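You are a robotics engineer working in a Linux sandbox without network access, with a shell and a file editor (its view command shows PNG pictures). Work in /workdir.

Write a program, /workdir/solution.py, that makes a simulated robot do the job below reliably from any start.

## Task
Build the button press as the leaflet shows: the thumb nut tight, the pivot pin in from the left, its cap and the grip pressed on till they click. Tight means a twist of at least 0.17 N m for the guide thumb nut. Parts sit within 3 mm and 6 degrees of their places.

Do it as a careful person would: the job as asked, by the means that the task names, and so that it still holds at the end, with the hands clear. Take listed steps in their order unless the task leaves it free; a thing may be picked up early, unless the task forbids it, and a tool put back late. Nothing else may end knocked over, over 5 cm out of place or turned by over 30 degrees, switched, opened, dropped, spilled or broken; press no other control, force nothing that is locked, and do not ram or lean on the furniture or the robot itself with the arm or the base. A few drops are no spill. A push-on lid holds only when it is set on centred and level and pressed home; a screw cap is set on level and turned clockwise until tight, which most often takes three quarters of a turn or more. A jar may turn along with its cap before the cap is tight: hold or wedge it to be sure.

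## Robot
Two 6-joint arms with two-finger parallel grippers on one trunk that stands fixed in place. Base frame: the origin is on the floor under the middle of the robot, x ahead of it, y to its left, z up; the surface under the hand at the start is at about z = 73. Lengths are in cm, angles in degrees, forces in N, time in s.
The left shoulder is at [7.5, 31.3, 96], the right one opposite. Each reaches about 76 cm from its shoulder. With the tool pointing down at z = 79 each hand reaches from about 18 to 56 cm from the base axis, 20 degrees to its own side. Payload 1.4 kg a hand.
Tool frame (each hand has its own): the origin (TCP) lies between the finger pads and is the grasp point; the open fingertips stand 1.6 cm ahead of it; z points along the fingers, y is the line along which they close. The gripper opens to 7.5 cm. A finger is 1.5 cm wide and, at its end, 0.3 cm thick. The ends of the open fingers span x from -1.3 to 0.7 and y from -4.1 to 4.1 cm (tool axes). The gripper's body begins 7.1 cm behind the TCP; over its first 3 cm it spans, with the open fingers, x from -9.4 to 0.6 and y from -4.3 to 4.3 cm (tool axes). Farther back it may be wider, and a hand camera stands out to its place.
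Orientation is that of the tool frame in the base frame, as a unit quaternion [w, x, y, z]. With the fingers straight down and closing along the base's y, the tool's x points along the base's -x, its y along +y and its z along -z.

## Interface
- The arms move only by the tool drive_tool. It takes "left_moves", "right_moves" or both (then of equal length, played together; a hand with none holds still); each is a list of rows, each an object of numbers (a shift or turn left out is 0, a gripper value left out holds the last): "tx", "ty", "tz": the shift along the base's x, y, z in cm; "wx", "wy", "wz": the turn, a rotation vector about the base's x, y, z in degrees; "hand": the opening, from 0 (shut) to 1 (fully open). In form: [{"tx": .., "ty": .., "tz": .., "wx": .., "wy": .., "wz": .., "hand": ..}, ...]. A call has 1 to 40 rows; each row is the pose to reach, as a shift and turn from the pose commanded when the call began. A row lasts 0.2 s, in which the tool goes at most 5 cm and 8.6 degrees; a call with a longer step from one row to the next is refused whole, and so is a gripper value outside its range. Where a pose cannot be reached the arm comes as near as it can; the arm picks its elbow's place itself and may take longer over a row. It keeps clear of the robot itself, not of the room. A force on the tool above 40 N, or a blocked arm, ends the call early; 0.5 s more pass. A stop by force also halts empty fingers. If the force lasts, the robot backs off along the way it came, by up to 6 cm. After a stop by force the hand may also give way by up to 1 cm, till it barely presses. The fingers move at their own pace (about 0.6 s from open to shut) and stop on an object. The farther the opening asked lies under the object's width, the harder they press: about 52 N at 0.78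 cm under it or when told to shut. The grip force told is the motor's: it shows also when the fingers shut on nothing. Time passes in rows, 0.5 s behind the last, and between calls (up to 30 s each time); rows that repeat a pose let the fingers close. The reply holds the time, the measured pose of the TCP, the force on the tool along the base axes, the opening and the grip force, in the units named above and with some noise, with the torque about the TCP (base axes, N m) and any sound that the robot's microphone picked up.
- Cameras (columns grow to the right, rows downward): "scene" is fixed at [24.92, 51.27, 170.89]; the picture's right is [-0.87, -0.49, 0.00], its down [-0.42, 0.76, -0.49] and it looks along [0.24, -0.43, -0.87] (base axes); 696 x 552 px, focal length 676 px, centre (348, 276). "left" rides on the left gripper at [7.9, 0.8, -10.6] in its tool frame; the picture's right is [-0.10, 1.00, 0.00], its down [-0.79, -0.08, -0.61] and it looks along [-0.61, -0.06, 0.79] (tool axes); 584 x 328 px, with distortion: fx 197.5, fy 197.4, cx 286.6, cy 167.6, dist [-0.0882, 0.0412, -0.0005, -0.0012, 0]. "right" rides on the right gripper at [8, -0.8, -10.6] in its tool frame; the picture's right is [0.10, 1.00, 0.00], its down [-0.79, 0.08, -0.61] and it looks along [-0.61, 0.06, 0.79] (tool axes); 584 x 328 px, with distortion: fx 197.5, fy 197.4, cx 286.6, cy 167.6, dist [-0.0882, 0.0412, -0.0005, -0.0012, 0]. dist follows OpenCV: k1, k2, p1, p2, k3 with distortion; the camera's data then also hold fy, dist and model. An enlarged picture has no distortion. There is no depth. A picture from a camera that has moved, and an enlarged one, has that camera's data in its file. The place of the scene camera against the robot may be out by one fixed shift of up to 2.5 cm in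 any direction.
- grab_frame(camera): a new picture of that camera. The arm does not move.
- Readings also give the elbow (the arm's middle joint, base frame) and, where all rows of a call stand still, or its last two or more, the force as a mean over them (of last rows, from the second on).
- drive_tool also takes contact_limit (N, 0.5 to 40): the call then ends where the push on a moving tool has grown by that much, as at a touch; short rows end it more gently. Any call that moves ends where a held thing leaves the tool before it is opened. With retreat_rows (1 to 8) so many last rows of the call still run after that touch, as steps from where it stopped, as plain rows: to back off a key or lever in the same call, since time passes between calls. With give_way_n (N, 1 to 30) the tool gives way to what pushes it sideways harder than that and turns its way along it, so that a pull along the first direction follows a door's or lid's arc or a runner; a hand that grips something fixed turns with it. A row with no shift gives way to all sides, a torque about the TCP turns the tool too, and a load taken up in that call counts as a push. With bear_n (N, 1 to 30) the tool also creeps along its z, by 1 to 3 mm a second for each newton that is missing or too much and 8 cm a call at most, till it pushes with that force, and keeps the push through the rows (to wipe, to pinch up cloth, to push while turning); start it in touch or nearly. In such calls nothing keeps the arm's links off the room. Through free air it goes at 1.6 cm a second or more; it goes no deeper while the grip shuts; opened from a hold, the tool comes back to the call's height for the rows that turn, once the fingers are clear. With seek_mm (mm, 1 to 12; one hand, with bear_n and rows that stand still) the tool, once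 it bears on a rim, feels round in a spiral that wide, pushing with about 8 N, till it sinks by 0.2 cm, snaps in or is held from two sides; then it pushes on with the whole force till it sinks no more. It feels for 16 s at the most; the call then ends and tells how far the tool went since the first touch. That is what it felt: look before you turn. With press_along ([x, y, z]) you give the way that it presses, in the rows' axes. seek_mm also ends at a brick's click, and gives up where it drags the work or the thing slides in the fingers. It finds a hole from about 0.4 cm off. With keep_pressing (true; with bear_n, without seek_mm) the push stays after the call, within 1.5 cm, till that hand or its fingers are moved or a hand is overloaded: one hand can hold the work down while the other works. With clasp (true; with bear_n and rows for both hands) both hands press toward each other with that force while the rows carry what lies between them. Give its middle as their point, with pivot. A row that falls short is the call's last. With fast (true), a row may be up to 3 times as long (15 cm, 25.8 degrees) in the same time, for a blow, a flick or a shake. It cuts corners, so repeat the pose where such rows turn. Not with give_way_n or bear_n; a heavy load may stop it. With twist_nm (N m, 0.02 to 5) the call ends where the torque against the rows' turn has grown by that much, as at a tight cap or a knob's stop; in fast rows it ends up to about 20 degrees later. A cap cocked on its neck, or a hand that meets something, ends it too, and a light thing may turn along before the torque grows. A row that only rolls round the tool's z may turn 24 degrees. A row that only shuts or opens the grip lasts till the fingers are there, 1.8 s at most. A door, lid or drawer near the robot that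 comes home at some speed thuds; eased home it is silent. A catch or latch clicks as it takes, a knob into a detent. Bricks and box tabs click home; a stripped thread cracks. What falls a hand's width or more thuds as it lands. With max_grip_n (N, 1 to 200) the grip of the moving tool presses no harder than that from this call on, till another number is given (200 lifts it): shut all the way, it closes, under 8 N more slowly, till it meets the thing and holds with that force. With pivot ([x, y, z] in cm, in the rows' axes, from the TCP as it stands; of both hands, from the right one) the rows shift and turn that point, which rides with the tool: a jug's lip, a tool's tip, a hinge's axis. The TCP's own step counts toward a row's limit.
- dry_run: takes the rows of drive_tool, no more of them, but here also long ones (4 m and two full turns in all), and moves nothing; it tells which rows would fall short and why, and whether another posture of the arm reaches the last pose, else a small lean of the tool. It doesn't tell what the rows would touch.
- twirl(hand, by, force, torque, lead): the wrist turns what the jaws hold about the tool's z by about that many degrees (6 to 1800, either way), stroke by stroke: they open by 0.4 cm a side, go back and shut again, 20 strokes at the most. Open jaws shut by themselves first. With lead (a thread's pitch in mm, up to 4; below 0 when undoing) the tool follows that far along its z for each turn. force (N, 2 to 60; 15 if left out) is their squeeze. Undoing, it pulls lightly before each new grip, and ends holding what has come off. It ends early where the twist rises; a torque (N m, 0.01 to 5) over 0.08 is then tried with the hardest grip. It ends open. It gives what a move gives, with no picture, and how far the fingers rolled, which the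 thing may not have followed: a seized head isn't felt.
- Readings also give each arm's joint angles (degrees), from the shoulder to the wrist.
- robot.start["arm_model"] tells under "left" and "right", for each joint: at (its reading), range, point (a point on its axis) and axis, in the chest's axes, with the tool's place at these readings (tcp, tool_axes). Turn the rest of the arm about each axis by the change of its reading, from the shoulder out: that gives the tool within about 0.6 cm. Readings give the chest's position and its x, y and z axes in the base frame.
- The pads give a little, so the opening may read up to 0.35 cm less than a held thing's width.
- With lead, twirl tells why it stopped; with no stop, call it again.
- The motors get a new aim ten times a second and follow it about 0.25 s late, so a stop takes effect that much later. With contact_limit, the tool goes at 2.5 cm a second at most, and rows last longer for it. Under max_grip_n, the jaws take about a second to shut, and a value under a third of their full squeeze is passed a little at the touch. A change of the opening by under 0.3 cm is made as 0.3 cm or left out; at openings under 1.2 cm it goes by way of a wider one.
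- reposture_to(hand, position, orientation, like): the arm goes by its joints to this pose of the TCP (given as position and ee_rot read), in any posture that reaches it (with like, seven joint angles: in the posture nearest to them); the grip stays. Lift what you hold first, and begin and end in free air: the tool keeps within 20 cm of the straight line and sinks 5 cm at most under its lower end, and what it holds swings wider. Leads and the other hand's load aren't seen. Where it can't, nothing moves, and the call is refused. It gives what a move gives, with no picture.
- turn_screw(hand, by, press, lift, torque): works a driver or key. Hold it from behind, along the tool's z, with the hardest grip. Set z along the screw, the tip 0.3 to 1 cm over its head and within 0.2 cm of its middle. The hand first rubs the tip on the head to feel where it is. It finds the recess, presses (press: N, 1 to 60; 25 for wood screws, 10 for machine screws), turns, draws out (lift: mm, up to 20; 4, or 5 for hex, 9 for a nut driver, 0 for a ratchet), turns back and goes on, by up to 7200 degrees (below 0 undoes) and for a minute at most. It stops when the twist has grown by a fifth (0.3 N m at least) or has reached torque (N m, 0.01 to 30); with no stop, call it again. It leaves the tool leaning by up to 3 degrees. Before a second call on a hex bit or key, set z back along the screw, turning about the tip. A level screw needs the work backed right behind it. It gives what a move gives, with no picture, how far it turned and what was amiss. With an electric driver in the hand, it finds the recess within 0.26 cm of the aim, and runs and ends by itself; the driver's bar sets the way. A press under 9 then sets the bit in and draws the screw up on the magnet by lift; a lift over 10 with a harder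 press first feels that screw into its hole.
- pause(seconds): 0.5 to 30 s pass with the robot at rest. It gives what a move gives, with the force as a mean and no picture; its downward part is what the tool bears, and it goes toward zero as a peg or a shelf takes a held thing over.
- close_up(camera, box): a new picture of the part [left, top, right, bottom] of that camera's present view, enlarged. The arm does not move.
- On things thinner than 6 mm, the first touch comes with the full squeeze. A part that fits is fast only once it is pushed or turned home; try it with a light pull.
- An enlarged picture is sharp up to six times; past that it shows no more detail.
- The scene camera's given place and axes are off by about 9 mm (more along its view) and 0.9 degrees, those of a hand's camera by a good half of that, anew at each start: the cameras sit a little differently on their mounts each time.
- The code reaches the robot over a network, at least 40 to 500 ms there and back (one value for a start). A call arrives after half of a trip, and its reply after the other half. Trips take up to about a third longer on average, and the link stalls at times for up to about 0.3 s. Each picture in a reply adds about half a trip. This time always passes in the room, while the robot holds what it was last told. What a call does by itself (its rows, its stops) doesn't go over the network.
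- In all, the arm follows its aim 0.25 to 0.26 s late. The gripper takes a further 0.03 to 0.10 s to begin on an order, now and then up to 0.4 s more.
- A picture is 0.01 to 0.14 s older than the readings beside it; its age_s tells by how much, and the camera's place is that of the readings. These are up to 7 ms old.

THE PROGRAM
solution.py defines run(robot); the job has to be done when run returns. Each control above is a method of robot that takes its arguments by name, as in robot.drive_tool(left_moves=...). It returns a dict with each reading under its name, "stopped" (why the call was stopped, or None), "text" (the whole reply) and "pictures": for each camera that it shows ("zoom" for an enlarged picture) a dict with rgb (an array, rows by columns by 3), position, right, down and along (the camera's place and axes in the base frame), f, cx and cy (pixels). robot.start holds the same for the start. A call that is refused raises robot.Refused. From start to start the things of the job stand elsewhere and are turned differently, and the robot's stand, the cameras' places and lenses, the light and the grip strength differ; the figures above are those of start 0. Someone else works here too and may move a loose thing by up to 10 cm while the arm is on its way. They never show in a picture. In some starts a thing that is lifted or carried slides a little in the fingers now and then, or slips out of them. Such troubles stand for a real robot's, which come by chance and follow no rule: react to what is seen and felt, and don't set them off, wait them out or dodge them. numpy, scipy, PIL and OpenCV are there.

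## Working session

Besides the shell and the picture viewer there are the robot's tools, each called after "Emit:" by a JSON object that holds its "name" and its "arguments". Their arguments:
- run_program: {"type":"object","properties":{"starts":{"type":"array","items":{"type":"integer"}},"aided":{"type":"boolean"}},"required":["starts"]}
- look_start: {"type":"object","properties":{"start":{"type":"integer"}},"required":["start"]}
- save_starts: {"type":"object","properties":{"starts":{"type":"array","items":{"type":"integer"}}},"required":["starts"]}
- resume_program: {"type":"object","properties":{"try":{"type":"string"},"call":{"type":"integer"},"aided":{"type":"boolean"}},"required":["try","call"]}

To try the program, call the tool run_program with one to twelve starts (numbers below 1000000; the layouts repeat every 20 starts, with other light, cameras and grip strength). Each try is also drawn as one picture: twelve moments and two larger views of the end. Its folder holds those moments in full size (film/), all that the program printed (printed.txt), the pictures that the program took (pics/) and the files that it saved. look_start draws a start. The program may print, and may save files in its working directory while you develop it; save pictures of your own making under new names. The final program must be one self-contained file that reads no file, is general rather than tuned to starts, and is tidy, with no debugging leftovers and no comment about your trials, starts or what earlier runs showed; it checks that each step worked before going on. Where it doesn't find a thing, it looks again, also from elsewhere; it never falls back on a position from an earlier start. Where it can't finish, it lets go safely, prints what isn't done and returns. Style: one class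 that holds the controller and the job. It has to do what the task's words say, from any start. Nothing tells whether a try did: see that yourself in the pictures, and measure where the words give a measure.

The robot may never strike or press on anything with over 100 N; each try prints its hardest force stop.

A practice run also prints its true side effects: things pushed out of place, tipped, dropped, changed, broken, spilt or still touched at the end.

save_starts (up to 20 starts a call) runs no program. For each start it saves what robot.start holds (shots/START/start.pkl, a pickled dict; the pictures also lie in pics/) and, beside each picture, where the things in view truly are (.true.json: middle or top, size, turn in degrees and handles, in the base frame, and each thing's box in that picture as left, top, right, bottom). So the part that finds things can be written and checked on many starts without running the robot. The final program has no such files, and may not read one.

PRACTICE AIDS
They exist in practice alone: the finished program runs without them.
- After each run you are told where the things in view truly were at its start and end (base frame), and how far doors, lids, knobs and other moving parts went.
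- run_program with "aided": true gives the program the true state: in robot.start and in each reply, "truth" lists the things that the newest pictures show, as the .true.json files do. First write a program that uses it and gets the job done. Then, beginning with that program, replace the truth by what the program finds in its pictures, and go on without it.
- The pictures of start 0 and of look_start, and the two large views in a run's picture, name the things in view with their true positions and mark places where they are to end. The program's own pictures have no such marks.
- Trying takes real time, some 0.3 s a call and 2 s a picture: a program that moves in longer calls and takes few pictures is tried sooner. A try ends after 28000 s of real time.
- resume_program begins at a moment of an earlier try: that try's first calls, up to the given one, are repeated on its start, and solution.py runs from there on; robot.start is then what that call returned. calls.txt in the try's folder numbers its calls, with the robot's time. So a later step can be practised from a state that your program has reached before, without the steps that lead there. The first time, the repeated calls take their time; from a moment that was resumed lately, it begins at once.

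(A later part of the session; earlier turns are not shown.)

```bash
cd /workdir; cat src/d_core.py | head -400
```

```text
# ---------------------------------------------------------------- the controller and the job

# What the pictures teach, in blocks of six numbers: each arm's joint offsets, backlash, passing play,
# camera mount and the place of its load, then the places of the scene camera, the frame and the part in focus.
BLOCKS = {name: slice(6 * i, 6 * i + 6) for i, name in enumerate(
    [f'{hand} {kind}' for hand in SIDE for kind in ('joints', 'backlash', 'play', 'mount', 'load')] + ['scene', 'frame', 'focus'])}
PLAY = .13
LOOSE = trust_of(1.5, 1.5, 1.5, 4, 4, 4)


class PressBuilder:
    def __init__(self, robot):
        self.robot = robot
        self.state = np.zeros(6 * len(BLOCKS))
        arm = [1, 1, 1, 2.5, 2.5, 3] + [.1] * 6 + [PLAY] * 6 + [.4, .4, .4, .5, .5, .5] + [0] * 6
        self.spread = np.diag(np.array(arm * 2 + [1.5, 1.5, 2, 1, 1, 1] + [5, 5, .2, .1, .1, 10] + [0] * 6) ** 2)
        self.read, self.gap, self.grip, self.heard = {}, {}, {}, ''
        self.flank = {hand: np.zeros(6) for hand in SIDE}
        self.note(robot.start)
        self.aim = {hand: forward(hand, q) for hand, q in self.read.items()}
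        self.lag = {hand: np.array([[-.45, -.9, -.6, -.5, -.55, -.3], [.45, .7, .5, .6, .55, .3]]) for hand in SIDE}
        self.lens = robot.start['pictures']
        self.mounts = {hand: inverse(self.aim[hand]) @ self.told_camera(self.lens[hand]) for hand in SIDE}
        self.white = {name: np.median(lens['rgb'], (0, 1)) for name, lens in self.lens.items()}
        self.frame_anchor, self.front = None, 0.
        self.loose, self.last_seen = {}, {}
        self.seated, self.tried, self.fast, self.faint = {}, set(), set(), set()
        self.held, self.focus = {}, None
        self.fixtures, self.unsure, self.refuted = [], [], []
        self.random = np.random.default_rng(0)

    # ------------------------------------------------------------ readings and estimates

    def note(self, reply):
        """Takes in the readings of a reply."""
        self.heard += ''.join(line for line in reply.get('text', '').splitlines() if line.startswith('heard'))
        for hand in SIDE:
            if hand + '_position' in reply:
                R = Rotation.from_quat(np.roll(reply[hand + '_ee_rot'], -1)).as_matrix()
                self.note_pose(hand, pose(R, reply[hand + '_position']))
                self.gap[hand], self.grip[hand] = reply[hand + '_finger_gap'], reply[hand + '_gripper_force']
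        return reply

    def note_pose(self, hand, T):
        q = joints_for(hand, T)[0]
        kept = np.exp(-np.maximum(np.abs(q - self.read.get(hand, q)) - .08, 0) / 3)
        play = BLOCKS[hand + ' play']
        self.state[play] *= kept
        self.spread[play] *= kept[:, None]
        self.spread[:, play] *= kept
        self.spread[play, play] += np.diag(PLAY ** 2 * (1 - kept ** 2))
        self.read[hand] = q

    @staticmethod
    def told_camera(picture):
        axes = np.array([picture['right'], picture['down'], picture['along']]).T
        return pose(Rotation.from_matrix(axes).as_matrix(), picture['position'])

    def note_flanks(self, hand):
        """Works out on which side of its backlash each joint's torque holds it."""
        q = self.read[hand]
        lead = joints_for(hand, self.aim[hand])[0] - q - self.lag[hand].mean(0)
        torque = STIFFNESS * np.radians(lead + give(hand, q, (-3.8, 0, -10), 7.5 * Z)) + [0, 5, 4, 0, 0, 0]
        self.flank[hand] = np.tanh(torque / .25)

    def offsets(self, hand):
        return self.state[BLOCKS[hand + ' joints']]

    def joints(self, hand, state=None):
        """The true joint angles."""
        state = self.state if state is None else state
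        offsets, backlash, play = (state[..., BLOCKS[f'{hand} {kind}']] for kind in ('joints', 'backlash', 'play'))
        return self.read[hand] + offsets + play - (.2 + backlash) * self.flank[hand]

    def lead(self, hand):
        """By how much each joint's aim leads it."""
        return joints_for(hand, self.aim[hand])[0] + self.offsets(hand) - self.joints(hand)

    def tool(self, hand):
        return forward(hand, self.joints(hand))

    def mount(self, hand, state=None):
        return nudge(self.mounts[hand], (self.state if state is None else state)[..., BLOCKS[hand + ' mount']])

    def camera(self, name, state=None):
        state = self.state if state is None else state
        if name == 'scene':
            return nudge(self.told_camera(self.lens[name]), state[..., BLOCKS[name]])
        return forward(name, self.joints(name, state)) @ self.mount(name, state)

    def frame(self, state=None):
        return nudge(self.frame_anchor, (self.state if state is None else state)[..., BLOCKS['frame']])

    def level(self):
        """The table's height."""
        return TABLE if self.frame_anchor is None else self.frame()[2, 3]

    def unsettle_frame(self, cm, degrees, guess=None):
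        """Allows for the frame having slid or turned on the table."""
        block = BLOCKS['frame']
        if guess is not None:
            slid = between(self.frame(), guess)
            self.frame_anchor = self.frame() @ pose(turn(2, slid[5]), [slid[0], slid[1], 0])
            self.state[block] = 0
        self.spread[block, block] += np.diag([cm, cm, 0, 0, 0, degrees]) ** 2

    def work(self, state=None):
        """The frame's pose, shifted as far as the part in focus is off its seat."""
        state = self.state if state is None else state
        seat = PARTS[self.focus].seat if self.focus else np.eye(4)
        return nudge(self.frame(state) @ seat, state[..., BLOCKS['focus']]) @ inverse(seat)

    def focus_on(self, name):
        """Has the pictures correct the place of that seated part from now on, or of none."""
        self.focus, block = name, BLOCKS['focus']
        self.state[block] = self.spread[block] = self.spread[:, block] = 0
        if name:
            self.state[block] = between(PARTS[name].seat, self.seated[name])
            self.unsettle_focus(1)

    def unsettle_focus(self, share):
        if self.focus:
            self.spread[BLOCKS['focus'], BLOCKS['focus']] += np.diag(np.multiply(DRIFT[self.focus], share) ** 2)

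    def learn(self, predict, seen, information, floor):
        """Kalman update from a pose seen by a camera; a pose that is too surprising is refused."""
        noise = np.linalg.inv(information + .01 * LOOSE) + floor
        state, steps = self.state.copy(), .01 * np.r_[np.zeros((1, len(self.state))), np.eye(len(self.state))]
        for _ in range(3):
            errors = between(seen, predict(state + steps))
            J = (errors[1:] - errors[0]).T / .01
            surprise = J @ (state - self.state) - errors[0]
            weight = np.linalg.inv(J @ self.spread @ J.T + noise)
            gain = self.spread @ J.T @ weight
            state = self.state + gain @ surprise
        if surprise @ weight @ surprise > 45:
            return False
        rest = np.eye(len(state)) - gain @ J
        self.state, self.spread = state, rest @ self.spread @ rest.T + gain @ noise @ gain.T
        return True

    def learn_part(self, view, match, place):
        """Kalman update from the match of a small part; place tells its pose for a state."""
        measured = inverse(view['camera']) @ match.pose
        sight = inverse(measured)[:3, 3]
        floor = np.diag([.02, .02, .02, .3, .3, .3]) ** 2
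        floor[:3, :3] += np.outer(sight, sight) * .013 ** 2
        floor[3:, 3:] += np.eye(3) - np.outer(unit(sight), unit(sight))
        return self.learn(lambda state: inverse(self.camera(view['name'], state)) @ place(state), measured, match.information, floor)

    def load(self, hand, state=None):
        """The pose of the part in a hand."""
        state = self.state if state is None else state
        return nudge(self.camera(hand, state) @ self.held[hand][1], state[..., BLOCKS[hand + ' load']])

    def in_hand(self, hand):
        """The held part's pose in tool axes."""
        return inverse(self.tool(hand)) @ self.load(hand)

    def slip(self, hand, cm, degrees):
        """Covariance of a slip of the held part between the fingers."""
        pinch, lever = np.array(PARTS[self.held[hand][0]].hold) + .7 * Z, np.eye(6)
        lever[:3, 3:] = np.radians(np.cross(pinch, np.eye(3))).T
        J = lever @ np.kron(np.eye(2), self.in_hand(hand)[:3, :3].T) * [cm, .25 * cm, cm, .35 * degrees, degrees, .35 * degrees]
        return J @ J.T

    def unsettle_load(self, hand, cm, degrees):
        block = BLOCKS[hand + ' load']
        self.spread[block, block] += self.slip(hand, cm, degrees)

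    def note_load(self, hand, name, T):
        """Starts the estimate of a part that the fingers have closed on at T."""
        block, P = BLOCKS[hand + ' load'], inverse(self.tool(hand)) @ T
        self.held[hand] = name, inverse(self.mount(hand)) @ shift(-apply(P, PARTS[name].hold) * Y) @ P
        self.state[block] = self.spread[block] = self.spread[:, block] = 0
        self.unsettle_load(hand, .2, 1.5)

    def place_of(self, name):
        """Where a part is now."""
        for hand, (held, _) in self.held.items():
            if held == name:
                return self.load(hand)
        return self.frame() @ self.seated[name] if name in self.seated else self.loose[name]

    # ------------------------------------------------------------ pictures

    def look(self, name, point=None, radius=0.):
        """A view of that camera, enlarged so that it shows about radius cm around the point."""
        lens = self.lens[name]
        size = np.array(lens['rgb'].shape[1::-1])
        middle = half = size / 2
        if point is not None:
            seen = apply(inverse(self.camera(name)), point)
            seen[2] = max(seen[2], 3.)
            ray = seen[:2] / seen[2]
            k1, k2 = lens.get('dist', (0, 0))[:2]
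            squared = min(ray @ ray, 2.)
            half = size / 2 * np.clip(2 * lens['f'] * radius / seen[2] / size[1], 1 / 6, 1)
            middle = [lens['cx'], lens['cy']] + lens['f'] * ray * (1 + k1 * squared + k2 * squared ** 2)
            middle = np.clip(middle, half, size - half)
        box = [int(round(edge)) for edge in np.r_[middle - half, middle + half]]
        picture = self.note(self.robot.close_up(camera=name, box=box))['pictures']['zoom']
        if name in SIDE:
            self.note_pose(name, self.told_camera(picture) @ inverse(self.mounts[name]))
        view = dict(make_view(picture, self.camera(name)), name=name)
        if point is None:
            table = WORK_AREA[in_view(view, WORK_AREA)]
            if len(table) > 100:
                self.white[name] = np.median(view['rgb'][tuple(project(view, table).astype(int).T[::-1])], 0)
        return dict(view, white=self.white[name])

    def cover(self, camera, without=()):
        """What may hide things from a camera."""
        hands = [] if 'arms' in without else SIDE
        shapes = [moved(self.tool(hand), finger_shape(self.gap[hand])) for hand in hands]
        shapes += [shadow_of(self.arm_boxes(hand)[1:]) for hand in hands if hand != camera]
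        known = [*self.seated, *self.loose, *(name for name, _ in self.held.values())]
        shapes += [moved(self.place_of(name), PARTS[name].shape) for name in known if name not in without]
        if 'frame' not in without and self.frame_anchor is not None:
            shapes.append(moved(self.frame(), FRAME_SHAPE))
        return join(*shapes)

    def covered(self, view, *without):
        return dict(view, camera=self.camera(view['name']), cover=self.cover(view['name'], without))

    def see_frame(self, view, reach=0.):
        """Corrects the estimates from the frame's edges in a view; reach is how far off they may be.

        Only a wide view, searched 2 cm or more, is believed when it says that the frame has moved."""
        name, T, view = view['name'], self.frame(), self.covered(view, 'frame')
        matches = [fit(FRAME_SHAPE, T, view, LOOSE, (7, 4, 2, 1)),
                   search(FRAME_SHAPE, [T], view, 1.2, trust_of(.5, .5, .5, .7, .7, .7), (0, 3, 14), cell=3, tries=2)]
        if reach or max(match.score for match in matches) < .4:
            eye = view['camera']
            rolled = [eye @ pose(turn(2, a)) @ inverse(eye) @ T for a in (0, -2.5, 2.5, -5, 5)]
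            matches.append(search(FRAME_SHAPE, rolled, view, max(reach, 1.2), LOOSE, (0, 3, 14), cell=3, tries=5))
        match = max(matches, key=lambda match: match.score - .006 * np.linalg.norm(between(T, match.pose)[3:]))
        if match.score < .36 or match.count < 60:
            return False
        measured = inverse(view['camera']) @ match.pose
        for _ in range(2):
            if self.learn(lambda state: inverse(self.camera(name, state)) @ self.frame(state), measured,
                          match.information, np.diag([.01, .01, .01, .03, .03, .03]) ** 2):
                return True
            if match.score < .45 or reach < 2:
                break
            self.unsettle_frame(.7, 3)
        return False

    def look_at_frame(self, hand, point, radius, reach=0.):
        """Sees the frame around a point with a hand's camera, in a wider view if need be."""
        return self.see_frame(self.look(hand, point, radius), reach) or self.see_frame(self.look(hand, point, 20), 2.)

    def see_focus(self, camera, point, radius, reach=.5):
        """Corrects the place of the part in focus; tells whether it is there, or None if the camera can't see its place."""
        name = self.focus
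        part, view = PARTS[name], self.covered(self.look(camera, point, radius), name)
        guesses = self.work() @ part.seat @ pose(turn(2, [0, -1.5, 1.5, -3, 3] if name == 'lever' else [0]))
        if len(outline(part.shape, guesses[0], view)) < 40:
            return None
        match = search(part.shape, guesses, view, reach, trust_of(*DRIFT[name]), part.hold, tries=4 + len(guesses))
        seen = match.score > .36 and match.count > 25 and self.learn_part(view, match, lambda state: self.work(state) @ part.seat)
        self.seated[name] = nudge(part.seat, self.state[BLOCKS['focus']])
        return seen

    def see_fingers(self, hand):
        """Corrects the hand camera's mount from a view of the fingers."""
        view = self.look(hand, apply(self.tool(hand), (0, 0, -.5)), 3.6)
        guesses = [shift(view['camera'][:3, 2] * depth) @ self.tool(hand) for depth in (0, -.6, .6)]
        match = search(finger_edges(self.gap[hand]), guesses, view, 1.2, trust_of(.5, .5, .5, .6, .6, .6), (0, 0, 0), cell=4)
        return match.score > .6 and self.learn(lambda state: inverse(self.mount(hand, state)), inverse(view['camera']) @ match.pose,
                                                match.information, np.diag([.03, .02, .03, .15, .15, .15]) ** 2)

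    # ------------------------------------------------------------ free room

    def arm_boxes(self, hand, q=None):
        q = self.joints(hand) if q is None else q
        side, wide = SIDE[hand], self.gap[hand] / 2
        boxes = [box_of((-2.5, .7), (-wide - .8, wide + .8), (-1.4, 1.6)), box_of((-6, .7), (-wide - 2, wide + 2), (-4, -1.4)),
                 box_of((-9.4, .7), (-max(4.3, wide + 3.3), max(4.3, wide + 3.3)), (-10.1, -4)), post(3.4, (-21, -10), -4.4),
                 box_of((7.3, 10.1), (.8 * side - 1.4, .8 * side + 1.4), (-13.1, -10.3)), box_of((-1, 8), (-1, 1), (-13, -11.8))]
        knots = arm_balls(hand, q)[[0, 5, 6, 11, 12, 13]]
        return boxes_at(forward(hand, q), boxes) + [bar(*link) for link in zip(knots, knots[1:], (4.5, 6, 5.3, 3.6, 3.6))]

    def obstacles(self, hand, without=()):
        """Boxes around all that this hand must not touch."""
        boxes = [box_of((0, 120), (-120, 120), (50, self.level())), *TRUNK, *self.fixtures]
        if 'frame' not in without and self.frame_anchor is not None:
            boxes += boxes_at(self.frame(), FRAME_BOXES)
        if 'arm' not in without:
            boxes += self.arm_boxes(OTHER[hand])
        for name in [*self.seated, *self.loose]:
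            if name not in without:
                boxes += boxes_at(self.place_of(name), PARTS[name].boxes)
        return boxes

    def unknown(self):
        """The room that things not yet found may take."""
        return [box_of((0, 120), (-120, 120), (50, self.level() + TALLEST))] if self.missing() else []

    def load_balls(self, hand):
        """Balls along the part that a hand holds."""
        if hand not in self.held:
            return np.zeros((0, 5))
        rows = []
        for box in boxes_at(self.in_hand(hand), PARTS[self.held[hand][0]].boxes):
            radius = box.half.min()
            spans = [np.linspace(radius - half, half - radius, 1 + int(2 * half / max(radius, 1)) * (half > radius)) for half in box.half]
            rows += [(*p, radius, .3) for p in apply(box.pose, np.stack(np.meshgrid(*spans), -1).reshape(-1, 3))]
        return np.array(rows)

    def room(self, hand, q, gap, boxes, loaded=False):
        """Spare room at joint angles: as a share of what is ample for close work, and in cm."""
        balls = hand_balls(hand, gap)
        camera = len(balls) - 1
        if loaded:
            balls = np.r_[balls, self.load_balls(hand)]
        links, points = arm_balls(hand, q), apply(forward(hand, q), balls[:, :3])
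        spare = distance(np.concatenate([points, links[..., 3:, :]], -2), boxes) - np.r_[balls[:, 3], [LINK_RADIUS] * 11]
        share = (spare / np.r_[balls[:, 4], [1.5] * 11]).min(-1)
        to_forearm = np.linalg.norm(links[..., 6:12, :] - points[..., camera, None, :], axis=-1).min(-1) - 6
        upper = links[..., 5:6, :] - links[..., :1, :]
        points = points - links[..., :1, :]
        points -= upper * np.clip((points * upper).sum(-1, keepdims=True) / UPPER_ARM ** 2, 0, 1)
        to_upper_arm = (np.linalg.norm(points, axis=-1) - balls[:, 3]).min(-1) - LINK_RADIUS
        return np.min([share, to_forearm, to_upper_arm / 1.5], 0), np.min([spare.min(-1), 3 * to_forearm, to_upper_arm], 0)

    def spare_angle(self, hand, q):
        q = q - self.offsets(hand)
        return np.minimum(np.minimum(q - LOWEST, HIGHEST - q).min(-1), (q[..., 2] - ELBOW_BEND - 18) / 2)

    def reach(self, hand, T):
        """Joint angles for true tool poses, and the degrees that are spare."""
        q, spare = joints_for(hand, T)
        return q, np.where(spare < -10, spare, self.spare_angle(hand, q))

    def way_out(self, hand, q, gap, boxes):
        """A short straight way from close work to free air."""
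        T = forward(hand, q)
        share, cm = self.room(hand, q, gap, boxes, True)
        if cm > 2:
            return q[None]
        back = -T[:3, 2]
        flat = unit(back * [1, 1, 0])
        ways = unit([back, Z, back + Z, flat + .3 * Z, flat, back + .6 * T[:3, 0], back - .6 * T[:3, 0], -X + .3 * Z, -X + Z])
        qs, spare = self.reach(hand, shift(ways[:, None] * np.arange(15)[:, None]) @ T)
        shares, cms = self.room(hand, qs, gap, boxes, True)
        good = np.minimum.accumulate(np.minimum(spare - min(1, spare[0, 0]), shares - min(.1, share - .2)), 1) >= 0
        worth = np.where(good, np.minimum(cms, 2.2) + np.minimum.accumulate(np.minimum(shares, 1), 1) - .03 * np.arange(15), -99)
        way, steps = np.unravel_index(worth.argmax(), worth.shape)
        return qs[way, :steps + 1]

    def route(self, hand, start, goal, gap, boxes):
        """Corners of a way through free air between two postures, found by trees that grow from both ends."""
        ends = np.array([start, goal])
        worlds = [(world, self.room(hand, ends, gap, world, True)[1]) for world in (boxes, self.unknown()) if world]
        margin = 3.

        def advance(a, b):
            """The farthest posture on the straight way from a to b up to which there is room."""
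            qs = np.linspace(a, b, 3 + int(np.abs((b - a) * SWEEP).sum() / 3.5))
            for first in range(1, len(qs), 12):
                part = qs[first:first + 12]
                gain = margin ** 2 / 120 * np.abs(part[:, None] - ends).max(2) - .25
                free = np.all([self.room(hand, part, gap, world, True)[1] > np.minimum(margin, (at_ends + gain).min(1))
                               for world, at_ends in worlds], 0)
                if not free.all():
                    return qs[max(first + free.argmin() - 2, 0)]
            return b

        def straightened(way):
            for last in range(len(way) - 1, 0, -1):
                if last == 1 or advance(way[0], way[last]) is way[last]:
                    return way[:1] + straightened(way[last:])
            return way

        if advance(start, goal) is goal:
            return [start, goal]
        trees = [[start]], [[goal]]
        for attempt in range(700):
            margin, width = max(3 - attempt / 200, 1.2), min(12 + attempt / 4, 45)
            via = start + self.random.random() * (goal - start) + width * (self.random.normal(size=6) - [0, .5, 0, 0, 0, 0])
            via, ways = np.clip(via, np.maximum(LOWEST + 5, [-100, -90, 36, -90, -90, -120]), np.minimum(HIGHEST - 5, [100] + [180] * 5)), []
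            for tree in trees[::(-1) ** attempt]:
                way = min(tree, key=lambda way: np.sum(((way[-1] - via) * SWEEP) ** 2))
                reached = advance(way[-1], via)
                if reached is not via and np.abs(reached - way[-1]).max() < 2:
                    break
                tree.append(way + [reached])
                ways.append(tree[-1])
                via = reached
            if len(ways) == 2 and ways[0][-1] is ways[1][-1]:
                out, back = ways[::(-1) ** attempt]
                way = straightened(out + back[-2::-1])
                way = [q for a, b in zip(way, way[1:]) for q in np.linspace(a, b, 4)[:3]] + [goal]
                return straightened(straightened(way[::-1])[::-1])
        raise Trouble(f'no free way for the {hand} hand')

    # ------------------------------------------------------------ motion
```

```bash
cd /workdir; sed -n 400,613p src/d_core.py
```

```text
    def drive(self, aims, gaps=None, **options):
        """Plays aims (for each hand, poses as the motors read them) and gaps as rows; tells whether all were played."""
        count = len(next(iter(aims.values())))
        paths, sources = {hand: [] for hand in aims}, []
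        for i in range(count):
            steps = {hand: (paths[hand][-1] if i else self.aim[hand], aims[hand][i]) for hand in aims}
            sizes = np.array([np.linalg.norm(between(*step).reshape(2, 3), axis=1) for step in steps.values()])
            sources += [i] * (1 + int((sizes / [4.8, 8.3]).max()))
            for hand, step in steps.items():
                paths[hand] += list(blend(*step, sources.count(i)))
        for first in range(0, len(sources), 40):
            moves, chunk = {}, slice(first, first + 40)
            for hand, path in paths.items():
                rows, origin = np.array(path[chunk]), self.aim[hand]
                values = np.c_[rows[:, :3, 3] - origin[:3, 3], rotvec(rows[:, :3, :3] @ origin[:3, :3].T)]
                if gaps and hand in gaps:
                    values = np.c_[values, np.clip(np.broadcast_to(gaps[hand], count)[sources[chunk]] / FULL_GAP, 0, 1)]
                moves[hand + '_moves'] = [dict(zip(('tx', 'ty', 'tz', 'wx', 'wy', 'wz', 'hand'), row)) for row in values.tolist()]
            reply = self.note(self.robot.drive_tool(**moves, **options))
            short = 'out of reach' in reply['text']
            for hand, path in paths.items():
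                self.aim[hand] = forward(hand, self.read[hand]) if reply['stopped'] or short else path[chunk][-1]
                if short:
                    self.aim_here(hand, reply)
                self.note_flanks(hand)
            if reply['stopped'] or short:
                return False
        return True

    def aim_here(self, hand, reply):
        """Makes the pose that a reply tells of the commanded one."""
        try:
            self.note(self.robot.reposture_to(hand=hand, position=reply[hand + '_position'], orientation=reply[hand + '_ee_rot'],
                                              like=reply[hand + '_joint angles']))
        except self.robot.Refused:
            self.aim[hand] = forward(hand, self.read[hand] + self.lag[hand].mean(0))

    def aims_for(self, hand, qs):
        """Joint aims that lead the joints through qs by as much as their friction holds them back."""
        at = self.joints(hand) - self.offsets(hand)
        aim = at + self.lag[hand].mean(0)
        aims, ways = [], np.zeros(6)
        for q in qs - self.offsets(hand):
            going = np.abs(q - at) > .06
            ways = np.where(going, np.sign(q - at), ways)
            at = np.where(going, q, at)
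            aim = np.where(going, at + np.where(ways > 0, self.lag[hand][1], self.lag[hand][0]), aim)
            aims.append(np.clip(aim, LOWEST, HIGHEST))
        return np.array(aims), ways

    def follow(self, hand, qs, gap=None, free=True, **options):
        """Goes through joint angles, a row each; in free air it learns how far the joints lag."""
        before = self.joints(hand)
        aims, ways = self.aims_for(hand, qs)
        done = self.drive({hand: forward(hand, aims)}, None if gap is None else {hand: gap}, **options)
        if done and free:
            lag, lead = self.lag[hand], self.lead(hand)
            for j in np.flatnonzero(ways):
                edge = int(ways[j] > 0)
                stuck = abs(self.joints(hand)[j] - before[j]) < .12 and len(qs) < 3
                change = np.clip(lead[j] - lag[edge, j], -.6, .6)
                lag[:, j] += change * np.where(np.arange(2) == edge, .5, 0 if stuck else .2)
                lag[1 - edge, j] = lag[edge, j] - ways[j] * np.clip(lag[1, j] - lag[0, j], .3, 3)
            np.clip(lag, -2.5, 2.5, lag)
        return done

    @staticmethod
    def paced(hand, corners, speed=1.):
        """Rows along a way through joint angles, starting and ending gently."""
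        dense = np.vstack([np.linspace(a, b, 30) for a, b in zip(corners, corners[1:])])
        T = forward(hand, dense)
        steps = between(T[:-1], T[1:]).reshape(-1, 2, 3)
        length = np.r_[0, np.cumsum((np.linalg.norm(steps, axis=2) / [4.4, 7.6]).max(1) + 1e-9)] / speed
        count = int(np.ceil(length[-1] + 1.2))
        pace = np.minimum(np.minimum(np.arange(count) + 1, count - np.arange(count)) * .4, 1)
        marks = np.cumsum(pace) / pace.sum() * length[-1]
        return np.array([np.interp(marks, length, column) for column in dense.T]).T

    def travel(self, hand, goal, gap=None, without=()):
        """Goes to a posture around all obstacles, and sets the fingers' gap on the way."""
        boxes = self.obstacles(hand, without)
        for _ in range(3):
            out = self.way_out(hand, self.joints(hand), self.gap[hand], boxes)
            into = self.way_out(hand, goal, self.gap[hand] if gap is None else gap, boxes)[::-1]
            corners = self.route(hand, out[-1], into[0], max(self.gap[hand], gap or 0), boxes)
            first = self.paced(hand, out, .4) if len(out) > 1 else out[:0]
            rest = np.vstack([self.paced(hand, corners)] + ([self.paced(hand, into, .3)] if len(into) > 1 else []))
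            if gap is None or not len(first):
                done = self.follow(hand, np.r_[first, rest], gap)
            else:
                done = self.follow(hand, first) and self.follow(hand, rest, gap)
            if done:
                return
            self.check_load(hand)
        raise Trouble(f'the {hand} hand was stopped on its way')

    def check_load(self, hand):
        if hand in self.held and self.gap[hand] < PARTS[self.held[hand][0]].width - .7:
            name = self.held[hand][0]
            self.forget(name)
            raise Lost(f'the {name} slipped out of the {hand} hand')

    def slide(self, hand, T, step=.8, gap=None, free=True, **options):
        """Moves the tool straight to a pose."""
        here = self.tool(hand)
        size = np.linalg.norm(between(here, T).reshape(2, 3), axis=1) / [step, 4 * step]
        return self.follow(hand, joints_for(hand, blend(here, T, 1 + int(size.max())))[0], gap, free, **options)

    def correct(self, hand, T, point, axis=None, within=.06, force=None):
        """One small step that takes a point of the tool to where the pose T has it; False if it is there already.

        Joints stick below a fifth of a degree, so only those with more to do are moved."""
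        weight = np.diag([1 / within] * 3 + [1 / .9] * 3)
        if axis is not None:
            weight[:3, :3] -= .6 * np.outer(axis, axis) / within
        q, here = self.joints(hand), self.tool(hand)
        error = weight @ np.r_[apply(T, point) - apply(here, point), rotvec(T[:3, :3] @ here[:3, :3].T)]
        J, choices = weight @ jacobian(hand, q, point), []
        for pattern in range(1, 64):
            used = (pattern >> np.arange(6)) & 1 > 0
            step = np.zeros(6)
            step[used] = np.linalg.lstsq(J[:, used], error, rcond=1e-3)[0]
            if np.abs(step[used]).min() > .17:
                choices.append((np.sum((error - J @ step) ** 2) + .13 ** 2 * np.sum(J[:, used] ** 2), step))
        if not choices or np.linalg.norm(error.reshape(2, 3), axis=1).max() < 1:
            return False
        q = q + min(choices, key=lambda choice: choice[0])[1]
        if force is None:
            self.follow(hand, q[None])
        else:
            self.push(hand, forward(hand, q), point, [force])
        return True

    def settle(self, hand, T, point=(0, 0, 0), axis=None, within=.06, tries=4):
        """Corrects the tool till a point of it is where the pose T has it; along axis it may be further off."""
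        for _ in range(tries):
            if not self.correct(hand, T, point, axis, within):
                break

    def push(self, hand, T, point, forces, torque=(0, 0, 0), **options):
        """Aims at the tool poses T while a point of the tool pushes with the forces, a row each."""
        return self.drive({hand: self.pushing(hand, T, point, forces, torque)}, **options)

    def pushing(self, hand, T, point, forces, torque=(0, 0, 0)):
        qs = np.broadcast_to(joints_for(hand, T)[0], (len(forces), 6))
        leads = [give(hand, q, point, *load) for q, *load in zip(qs, forces, np.broadcast_to(torque, (len(qs), 3)))]
        return forward(hand, np.clip(self.aims_for(hand, qs)[0] + leads, LOWEST, HIGHEST))

    def trace(self, hand, T, P, keys):
        """Moves the pose P, which rides with the tool, by keys of: rows, shift and turn from T, and force, in the axes of T."""
        keys = np.array([np.r_[0, between(T, self.tool(hand) @ P), 0, 0, 0], *keys], float)
        marks = np.cumsum(keys[:, 0])
        rows = np.array([np.interp(np.arange(1, marks[-1] + 1), marks, column) for column in keys.T[1:]]).T
        self.push(hand, nudge(T, rows[:, :6]) @ inverse(P), P[:3, 3], rows[:, 6:] @ T[:3, :3].T)

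    def set_gap(self, hand, gap, **options):
        self.drive({hand: self.aim[hand][None]}, {hand: gap}, **options)

    def gripping(self, hand):
        return self.gap[hand] > .5 and self.grip[hand] > 5

    def park(self, hand):
        """Folds an arm away to its side."""
        folded = np.array([75. * SIDE[hand], -53, 133, 20, 0, 0])
        if np.abs(self.joints(hand) - folded).max() > 8:
            self.travel(hand, folded)

    # ------------------------------------------------------------ viewpoints

    def viewpoints(self, hand, point, distances, count=400, without=()):
        """Postures in free air from which the hand's camera looks at a point."""
        draw = self.random.uniform
        R = tool_axes(heading(point - arm_base(hand)) + draw(-70, 70, count), draw(-5, 75, count), draw(-90, 90, count))
        eye = (pose(R) @ self.mount(hand))[:, :3]
        sight = unit(eye[..., 2] - .25 * eye[..., 1])
        q, spare = self.reach(hand, pose(R, point - sight * draw(*distances, (count, 1)) - eye[..., 3]))
        q = q[spare > 5]
        return q[self.room(hand, q, self.gap[hand], self.obstacles(hand, without) + self.unknown(), True)[1] > 3]

    def calibrate(self, hand, count=5):
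        """Learns an arm's errors from views of its fingers and of the frame."""
        centre = apply(self.frame(), (0, 4, 13))
        choices = self.viewpoints(hand, centre, (23, 32), 900)
        choices = choices[forward(hand, choices)[:, 2, 3] > TABLE + 19]
        taken, good, mounted = [], 0, False
        while good < count:
            if len(taken) > 2 * count or not len(choices):
                raise Trouble(f'the {hand} camera does not see the frame')
            near = np.abs(choices - self.joints(hand)).max(1)
            novel = np.min([np.linalg.norm((choices - q) * [2, 1, 1, 1, 1.3, .8], axis=1) for q in taken], 0) if taken else 0
            taken.append(choices[np.argmax(novel - .5 * near)])
            self.travel(hand, taken[-1], 5.)
            mounted = mounted or self.see_fingers(hand)
            good += self.see_frame(self.look(hand, centre, 13), 4. if good < 2 else 0.)

    def watch(self, hand, point, marks, anew):
        """Puts the free hand where its camera sees a point and some marks near it across this hand's line of sight."""
        helper = OTHER[hand]
        solids, line = self.cover(helper, [self.held[hand][0], self.focus])['solids'], point - self.camera(hand)[:3, 3]
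        last = point - self.camera(helper)[:3, 3]

        def worth(q):
            eye = (forward(helper, q) @ self.mount(helper))[:3, 3]
            seen = 1 - hidden(marks, eye, solids).mean() - .5 * (anew and angle(point - eye, last) < 25)
            return 3 * seen + np.sin(np.radians(angle(point - eye, line))) - np.linalg.norm(point - eye) / 30

        here = apply(inverse(self.camera(helper)), point)
        if np.abs(here[:2] / here[2] + [0, .3]).max() < .4 and here[2] > 0 and worth(self.joints(helper)) > 2.9:
            return
        choices = self.viewpoints(helper, point, (16, 27), 700)
        choices = choices[self.room(helper, choices, self.gap[helper], self.arm_boxes(hand), True)[1] > 4][:60]
        for q in sorted(choices, key=lambda q: np.abs(q - self.joints(helper)).max() / 300 - worth(q))[:1]:
            self.travel(helper, q, 6.)
```

```bash
cd /workdir; cat src/e_find.py
```

```text
    # ------------------------------------------------------------ finding things

    def overviews(self, near=None):
        """Whole views of the table: the scene camera's first, then the hands' of what has been seen the least."""
        area = WORK_AREA + Z
        unseen = np.ones(len(area)) if near is None else np.exp(-nearest(area, near) / 12)
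        view = self.look('scene')
        for _ in range(8):
            yield view
            solids = self.cover(view['name'], [*self.loose, *([] if view['name'] == 'scene' else ['arms'])])['solids']
            unseen = unseen * np.where(self.open_to(view, area, solids), .03, 1)
            solids, choices = self.cover('scene', [*self.loose, *self.seated, 'arms'])['solids'], []
            for point in self.random.choice(area, 14, p=unseen / unseen.sum()):
                hand = 'left' if point[1] > self.random.normal() * 12 else 'right'
                for q in self.viewpoints(hand, point, (28, 42), 300, ['arm'])[:6]:
                    guess = dict(self.lens_of(hand), camera=forward(hand, q) @ self.mount(hand))
                    choices.append((unseen @ self.open_to(guess, area, solids), hand, q))
            if choices:
                _, hand, q = max(choices, key=lambda choice: choice[0])
                self.clear_of(hand, q)
                self.travel(hand, q, FULL_GAP)
                view = self.look(hand)

    def lens_of(self, name):
        lens = self.lens[name]
        return dict(name=name, f=lens['f'], centre=np.array([lens['cx'], lens['cy']]), size=np.array(lens['rgb'].shape[1::-1]))

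    @staticmethod
    def open_to(view, points, solids):
        """Which points a view shows well."""
        eye = view['camera'][:3, 3]
        good = in_view(view, points, 25) & (np.linalg.norm(points - eye, axis=1) < view['f'] / 4.2)
        if view['name'] in SIDE:
            good &= project(view, points)[:, 1] < .62 * view['size'][1]
        good[good] = ~hidden(points[good], eye, solids, 1.5)
        return good

    def patches(self, view, tint, height):
        """The middles of the largest patches of a tint that a view shows, taken to be that high over the table."""
        mask = cv2.morphologyEx(np.uint8(tints(view['rgb'], view['white'])[tint]), cv2.MORPH_OPEN, np.ones((5, 5)))
        _, _, stats, middles = cv2.connectedComponentsWithStats(mask)
        points = on_level(view, middles[1 + np.argsort(-stats[1:, 4])], self.level() + height)
        return points[on_table(points)]

    def spot_frame(self, view):
        """The frame's pose as a view shows it and a closer view of it, or None."""
        view = self.covered(view, 'frame', *self.seated)
        for centre in self.patches(view, 'green', 9)[:2]:
            poses = pose(turn(2, np.arange(0, 360, 8)), centre - 9 * Z) @ shift(-1.5, -5.5, 0)
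            match = search(FRAME_SHAPE, poses, view, 5, trust_of(1, 1, .1, .5, .5, 6), (0, 4, 8), True, tries=8)
            near = self.covered(self.look(view['name'], apply(match.pose, (1, 4, 10)), 18), 'frame', *self.seated)
            match = search(FRAME_SHAPE, [match.pose], near, 1, trust_of(1, 1, .3, 1, 1, 4), (0, 4, 8), True, 3)
            if match.score > LIKELY and match.count > 200:
                return match.pose, near

    def find_frame(self):
        for view in self.overviews():
            T, near = self.spot_frame(view) or (None, None)
            if T is None:
                continue
            if self.frame_anchor is None:
                self.frame_anchor = pose(turn(2, heading(T[:3, 0])), [*T[:2, 3], TABLE])
            else:
                self.unsettle_frame(2, 5, T)
            if self.see_frame(near, 2.):
                return
        raise Trouble('the frame is nowhere to be seen')

    def fixtures_in(self, view):
        """The large things beyond the work that a view shows, such as the leaflet's stand, as tall boxes."""
        xs, ys = np.arange(58., 96), np.arange(-84., 84)
        grid = np.stack([*np.meshgrid(xs, ys), np.full((len(ys), len(xs)), self.level())], -1)
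        busy = cv2.remap(clutter(view, .5 * scale_of(view)), np.float32(project(view, grid)), None, cv2.INTER_LINEAR) > BUSY
        busy &= ~hidden(grid.reshape(-1, 3), view['camera'][:3, 3], self.cover(view['name'])['solids'], 2.).reshape(busy.shape)
        busy = cv2.morphologyEx(np.uint8(busy), cv2.MORPH_CLOSE, np.ones((3, 3)))
        _, labels, stats, _ = cv2.connectedComponentsWithStats(cv2.morphologyEx(busy, cv2.MORPH_OPEN, np.ones((4, 4))))
        strips = ((stats[:, 4] > 70)[labels] & (labels > 0)).reshape(-1, 6, len(xs)).any(1)
        fronts = grey_opening(np.where(strips.any(1), xs[strips.argmax(1)], 120), 3)
        return [box_of((x - 1, 130), (y - 1.5, y + 6.5), (TABLE, TABLE + 27)) for x, y in zip(fronts, ys[::6]) if x < 120]

    def see_surroundings(self):
        """Finds the table's front edge and the large things on it."""
        view, edge = self.covered(self.look('scene')), join(wire([(0, -60, 0), (0, 45, 0)], 1.))
        lines = [fit(edge, shift(x, 0, self.level()), view, trust_of(1, .01, .01, .01, .01, 1), (3, 2, 1)) for x in range(18, 33)]
        self.front = max([18] + [line.pose[0, 3] for line in lines if line.score > .4])
        self.fixtures = self.fixtures_in(view)

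    def hints(self, view, near):
        """Points at which a view shows something small that is not known yet: the plainest first, or the nearest to some points."""
        view, scale = self.covered(view, *([] if near is None else ['frame'])), scale_of(view)
        busy = clutter(view, .7 * scale)
        peaks = np.argwhere((busy == cv2.dilate(busy, np.ones((int(2.5 * scale) | 1,) * 2))) & (busy > BUSY))
        points = on_level(view, peaks[:, ::-1], self.level() + 1)
        depth = -distance(points, self.fixtures_in(view))
        rank = -busy[tuple(peaks.T)] if near is None else nearest(points, near) / 100
        order = np.argsort((depth > 0) + rank)
        sharp = np.linalg.norm(points - view['camera'][:3, 3], axis=1) < view['f'] / 3.6
        points = points[order][(on_table(points, 0 if near is None else 6) & (depth < 4) & sharp & (points[:, 0] > self.front))[order]]
        return points[~hidden(points, view['camera'][:3, 3], view['cover']['solids'], .5)]

    def ground(self, view, point):
        """The height of what a thing rests on where a view shows the point."""
        for x, y, (_, top) in (PLATE, WOOD):
            local = apply(inverse(self.frame()), on_level(view, project(view, point), self.level() + top + 1))
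            if x[0] < local[0] < x[1] and y[0] < local[1] < y[1]:
                return self.level() + top
        return self.level()

    def match_at(self, name, view, point, rests):
        """The worth and the pose of the best match of a part that rests in one of these ways where a view shows the point."""
        part, middle, fits = PARTS[name], middle_of(name), []
        for rest in rests:
            centre = on_level(view, project(view, point), apply(rest, middle)[2])
            yaws = [0] if is_round(name, rest) else np.arange(0, 180 if name == 'block' else 360, 12 - size_of(name) // 3)
            poses = shift(centre * [1, 1, 0]) @ pose(turn(2, yaws)) @ rest
            trust = level_trust(rest, 1, .01 if len(yaws) == 1 else 8)
            match = search(part.shape, poses, view, .5 * size_of(name) + 1, trust, middle, True, 3, 3 if len(yaws) == 1 else 6)
            matches = [match] + [search(part.shape, [swung(match.pose, core_of(name).mean(0), half + a) for a in (0, -4, 4)], view,
                                        1.5, trust, middle, True) for half in (0, 180) if len(yaws) > 1 and match.score > .3]
            for match in matches:
                whole = len(outline(part.shape, match.pose, dict(view, cover=NOTHING), -999)) * (.5 if name in IN_BLOCK else .8)
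                fits.append((self.worth(name, match, view) * min(1, match.count / max(whole, 1)), levelled(rest, match.pose)))
        return max(fits, key=lambda found: found[0])

    def worth(self, name, match, view):
        """A match's score, less if its colour is wrong or it sticks in the frame."""
        tint = tint_share(view, apply(match.pose, core_of(name)), TINT.get(name, 'grey'))
        inside = distance(apply(match.pose, [box.pose[:3, 3] for box in PARTS[name].boxes] + [(0, -15, 1)] * (name == 'lever')),
                          boxes_at(self.frame(), FRAME_BOXES)).min() < 0
        return match.score * min(1, tint / .6, match.count / 40, 1 - .5 * inside)

    def identify(self, camera, points, rests, on_frame=False):
        """Looks closely at points and takes note of the things there; rests tells how each that is sought may rest."""
        eye, found = self.camera(camera)[:3, 3], []
        for point in points:
            sure = {name: T for name, (worth, T) in self.sort_out(found).items() if worth > SURE}
            if len(sure) == len(rests):
                break
            if any(hidden(point[None], eye, moved(T, PARTS[name].shape)['solids'], .6)[0] for name, T in sure.items()):
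                continue
            near = self.covered(self.look(camera, point, 12 if {'lever', 'block'} & set(rests) - set(sure) else 8))
            column, row = project(near, point).astype(int)
            reach = int(3.5 * near['f'] / np.linalg.norm(point - eye))
            shown = tints(near['rgb'][max(row - reach, 0):row + reach, max(column - reach, 0):column + reach], near['white'])
            ground = shift(0, 0, self.ground(near, point) if on_frame else self.level())
            found += [(*self.match_at(name, near, point, ground @ rests[name]), name) for name in rests
                      if shown[TINT.get(name, 'grey')].sum() > .02 * reach ** 2]
        for name, (worth, self.loose[name]) in self.sort_out(found).items():
            if name != 'block' and (on_frame or camera in SIDE or worth < .5):
                self.unsure.append(name)
                self.faint.add(name)

    def sort_out(self, found):
        """Of matches (worth, pose, name), the best likely one of each thing such that no two overlap."""
        chosen, taken = {}, [box for name, T in self.loose.items() if name != 'block' for box in boxes_at(T, PARTS[name].boxes)]
        for worth, T, name in sorted(found, key=lambda entry: -entry[0] * size_of(entry[2]) ** .15):
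            refuted = any(other == name and np.linalg.norm(point - T[:3, 3]) < 1.5 for other, point in self.refuted)
            if worth > LIKELY and name not in chosen and not refuted and T[0, 3] > self.front and distance(apply(T, core_of(name)), taken).min() > .1:
                chosen[name] = worth, T
                taken += boxes_at(T, PARTS[name].boxes)
        return chosen

    def missing(self):
        known = [*self.loose, *self.seated, *(name for name, _ in self.held.values())]
        return [name for name in PARTS if name not in known]

    def whereabouts(self, any_way):
        """Where the missing things were last seen, if they may lie in any way."""
        return [self.last_seen.get(name, WORK_AREA.mean(0)) for name in self.missing()] if any_way else None

    def seek(self, view, near=None):
        """Takes note of the missing things that a view shows: as they are laid out, or lying in any way near some points."""
        camera, eye = view['name'], view['camera'][:3, 3]
        if 'block' in self.missing():
            points = self.patches(view, 'yellow', 2)
            points = points[~hidden(points, eye, self.cover(camera)['solids'], .5)]
            self.identify(camera, points[:5], dict(block=RESTS['block'][:1]))
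        standing = {name: [shift(0, 0, rise)] for name, rise in IN_BLOCK.items() if name in self.missing()}
        if standing and 'block' in self.loose:
            holes = apply(self.loose['block'], BLOCK_HOLES)
            self.identify(camera, holes[in_view(view, holes)], standing)
        rests = {name: RESTS[name][:1 if near is None else None] for name in self.missing()
                 if name != 'block' and (near is not None or name not in IN_BLOCK)}
        if rests:
            self.identify(camera, self.hints(view, near)[:20 + 3 * len(rests)], rests, near is not None)

    def shows(self, view, name):
        """Whether a loose thing's place is open to a view."""
        points = apply(self.loose[name], core_of(name))
        points = points[points[:, 2] >= np.median(points[:, 2])]
        solids = self.cover(view['name'], [name, 'block', *IN_BLOCK])['solids']
        return (in_view(view, points, 10) & ~hidden(points, view['camera'][:3, 3], solids, .8)).mean() > .8

    def glance(self, view):
        """Checks the loose things that a view shows, and forgets those that are gone."""
        for name in [name for name in self.loose if self.shows(view, name)]:
            T = self.loose[name]
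            seen = self.see_loose(name, T, self.look(view['name'], apply(T, middle_of(name)), 3 + .6 * size_of(name)), 1.5)
            if seen is not None:
                self.loose[name] = levelled(T, seen)
            elif name not in self.faint:
                self.forget(name)

    def forget(self, name):
        """Takes note that a thing is not where it was."""
        self.last_seen[name] = apply(self.place_of(name), middle_of(name))
        self.held = {hand: load for hand, load in self.held.items() if load[0] != name}
        self.fast.discard(name)
        self.focus_on(None)
        for places in (self.loose, self.seated):
            places.pop(name, None)

    def check_frame(self):
        """Makes sure of the frame's place, and finds it anew if it has been moved."""
        if not self.see_frame(self.look('scene', apply(self.frame(), (1, 4, 10)), 18), 2.):
            self.find_frame()

    def survey(self):
        """Makes sure of the places of the frame and of all loose things."""
        for hand in SIDE:
            self.park(hand)
        self.check_frame()
        self.glance(self.look('scene'))
        self.refuted = []
        for any_way in (False, True)[set(self.missing()) <= set(self.last_seen):]:
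            for view in self.overviews(self.whereabouts(any_way)) if self.missing() else ():
                near = self.whereabouts(any_way)
                self.seek(view, near)
                while self.unsure:
                    self.inspect_loose(self.unsure.pop(), near is not None)
                if not self.missing():
                    break
        if self.missing():
            raise Trouble(f'the {self.missing()[0]} is nowhere to be seen')

    def view_from_near(self, point, marks, without=()):
        """Puts a hand where its camera sees a point, and most marks, obliquely from near; returns the hand."""
        solids, choices = self.cover('scene', [*without, 'arms'])['solids'], []
        for hand in SIDE:
            for q in self.viewpoints(hand, point, (17, 32), 700, ['arm'])[:50]:
                eye = (forward(hand, q) @ self.mount(hand))[:3, 3]
                cost = 4 * hidden(marks, eye, solids, .4).mean() + abs(angle(eye - point, Z) - 50) / 50 + np.linalg.norm(eye - point) / 20
                choices.append((cost + np.abs(q - self.joints(hand)).max() / 200 + self.random.random() / 5, hand, q))
        if not choices:
            raise Trouble('there is no room to look from near')
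        _, hand, q = min(choices, key=lambda choice: choice[0])
        self.clear_of(hand, q)
        self.travel(hand, q, FULL_GAP)
        return hand

    def inspect_loose(self, name, any_way):
        """Makes sure from near that a part is there, and which way up it lies."""
        T = self.loose[name]
        point = apply(T, middle_of(name))
        hand = self.view_from_near(point, apply(T, core_of(name))[-32:], [name, 'block'])
        view = self.covered(self.look(hand, point, 3.5 + .6 * size_of(name)), name)
        rests = list(shift(0, 0, self.ground(view, point)) @ RESTS[name]) if any_way else []
        worth, self.loose[name] = self.match_at(name, view, point, rests + [shift(point * [-1, -1, 0]) @ T] * (not any_way or name in IN_BLOCK))
        if worth < LIKELY:
            self.refuted.append((name, T[:3, 3]))
            del self.loose[name]
```

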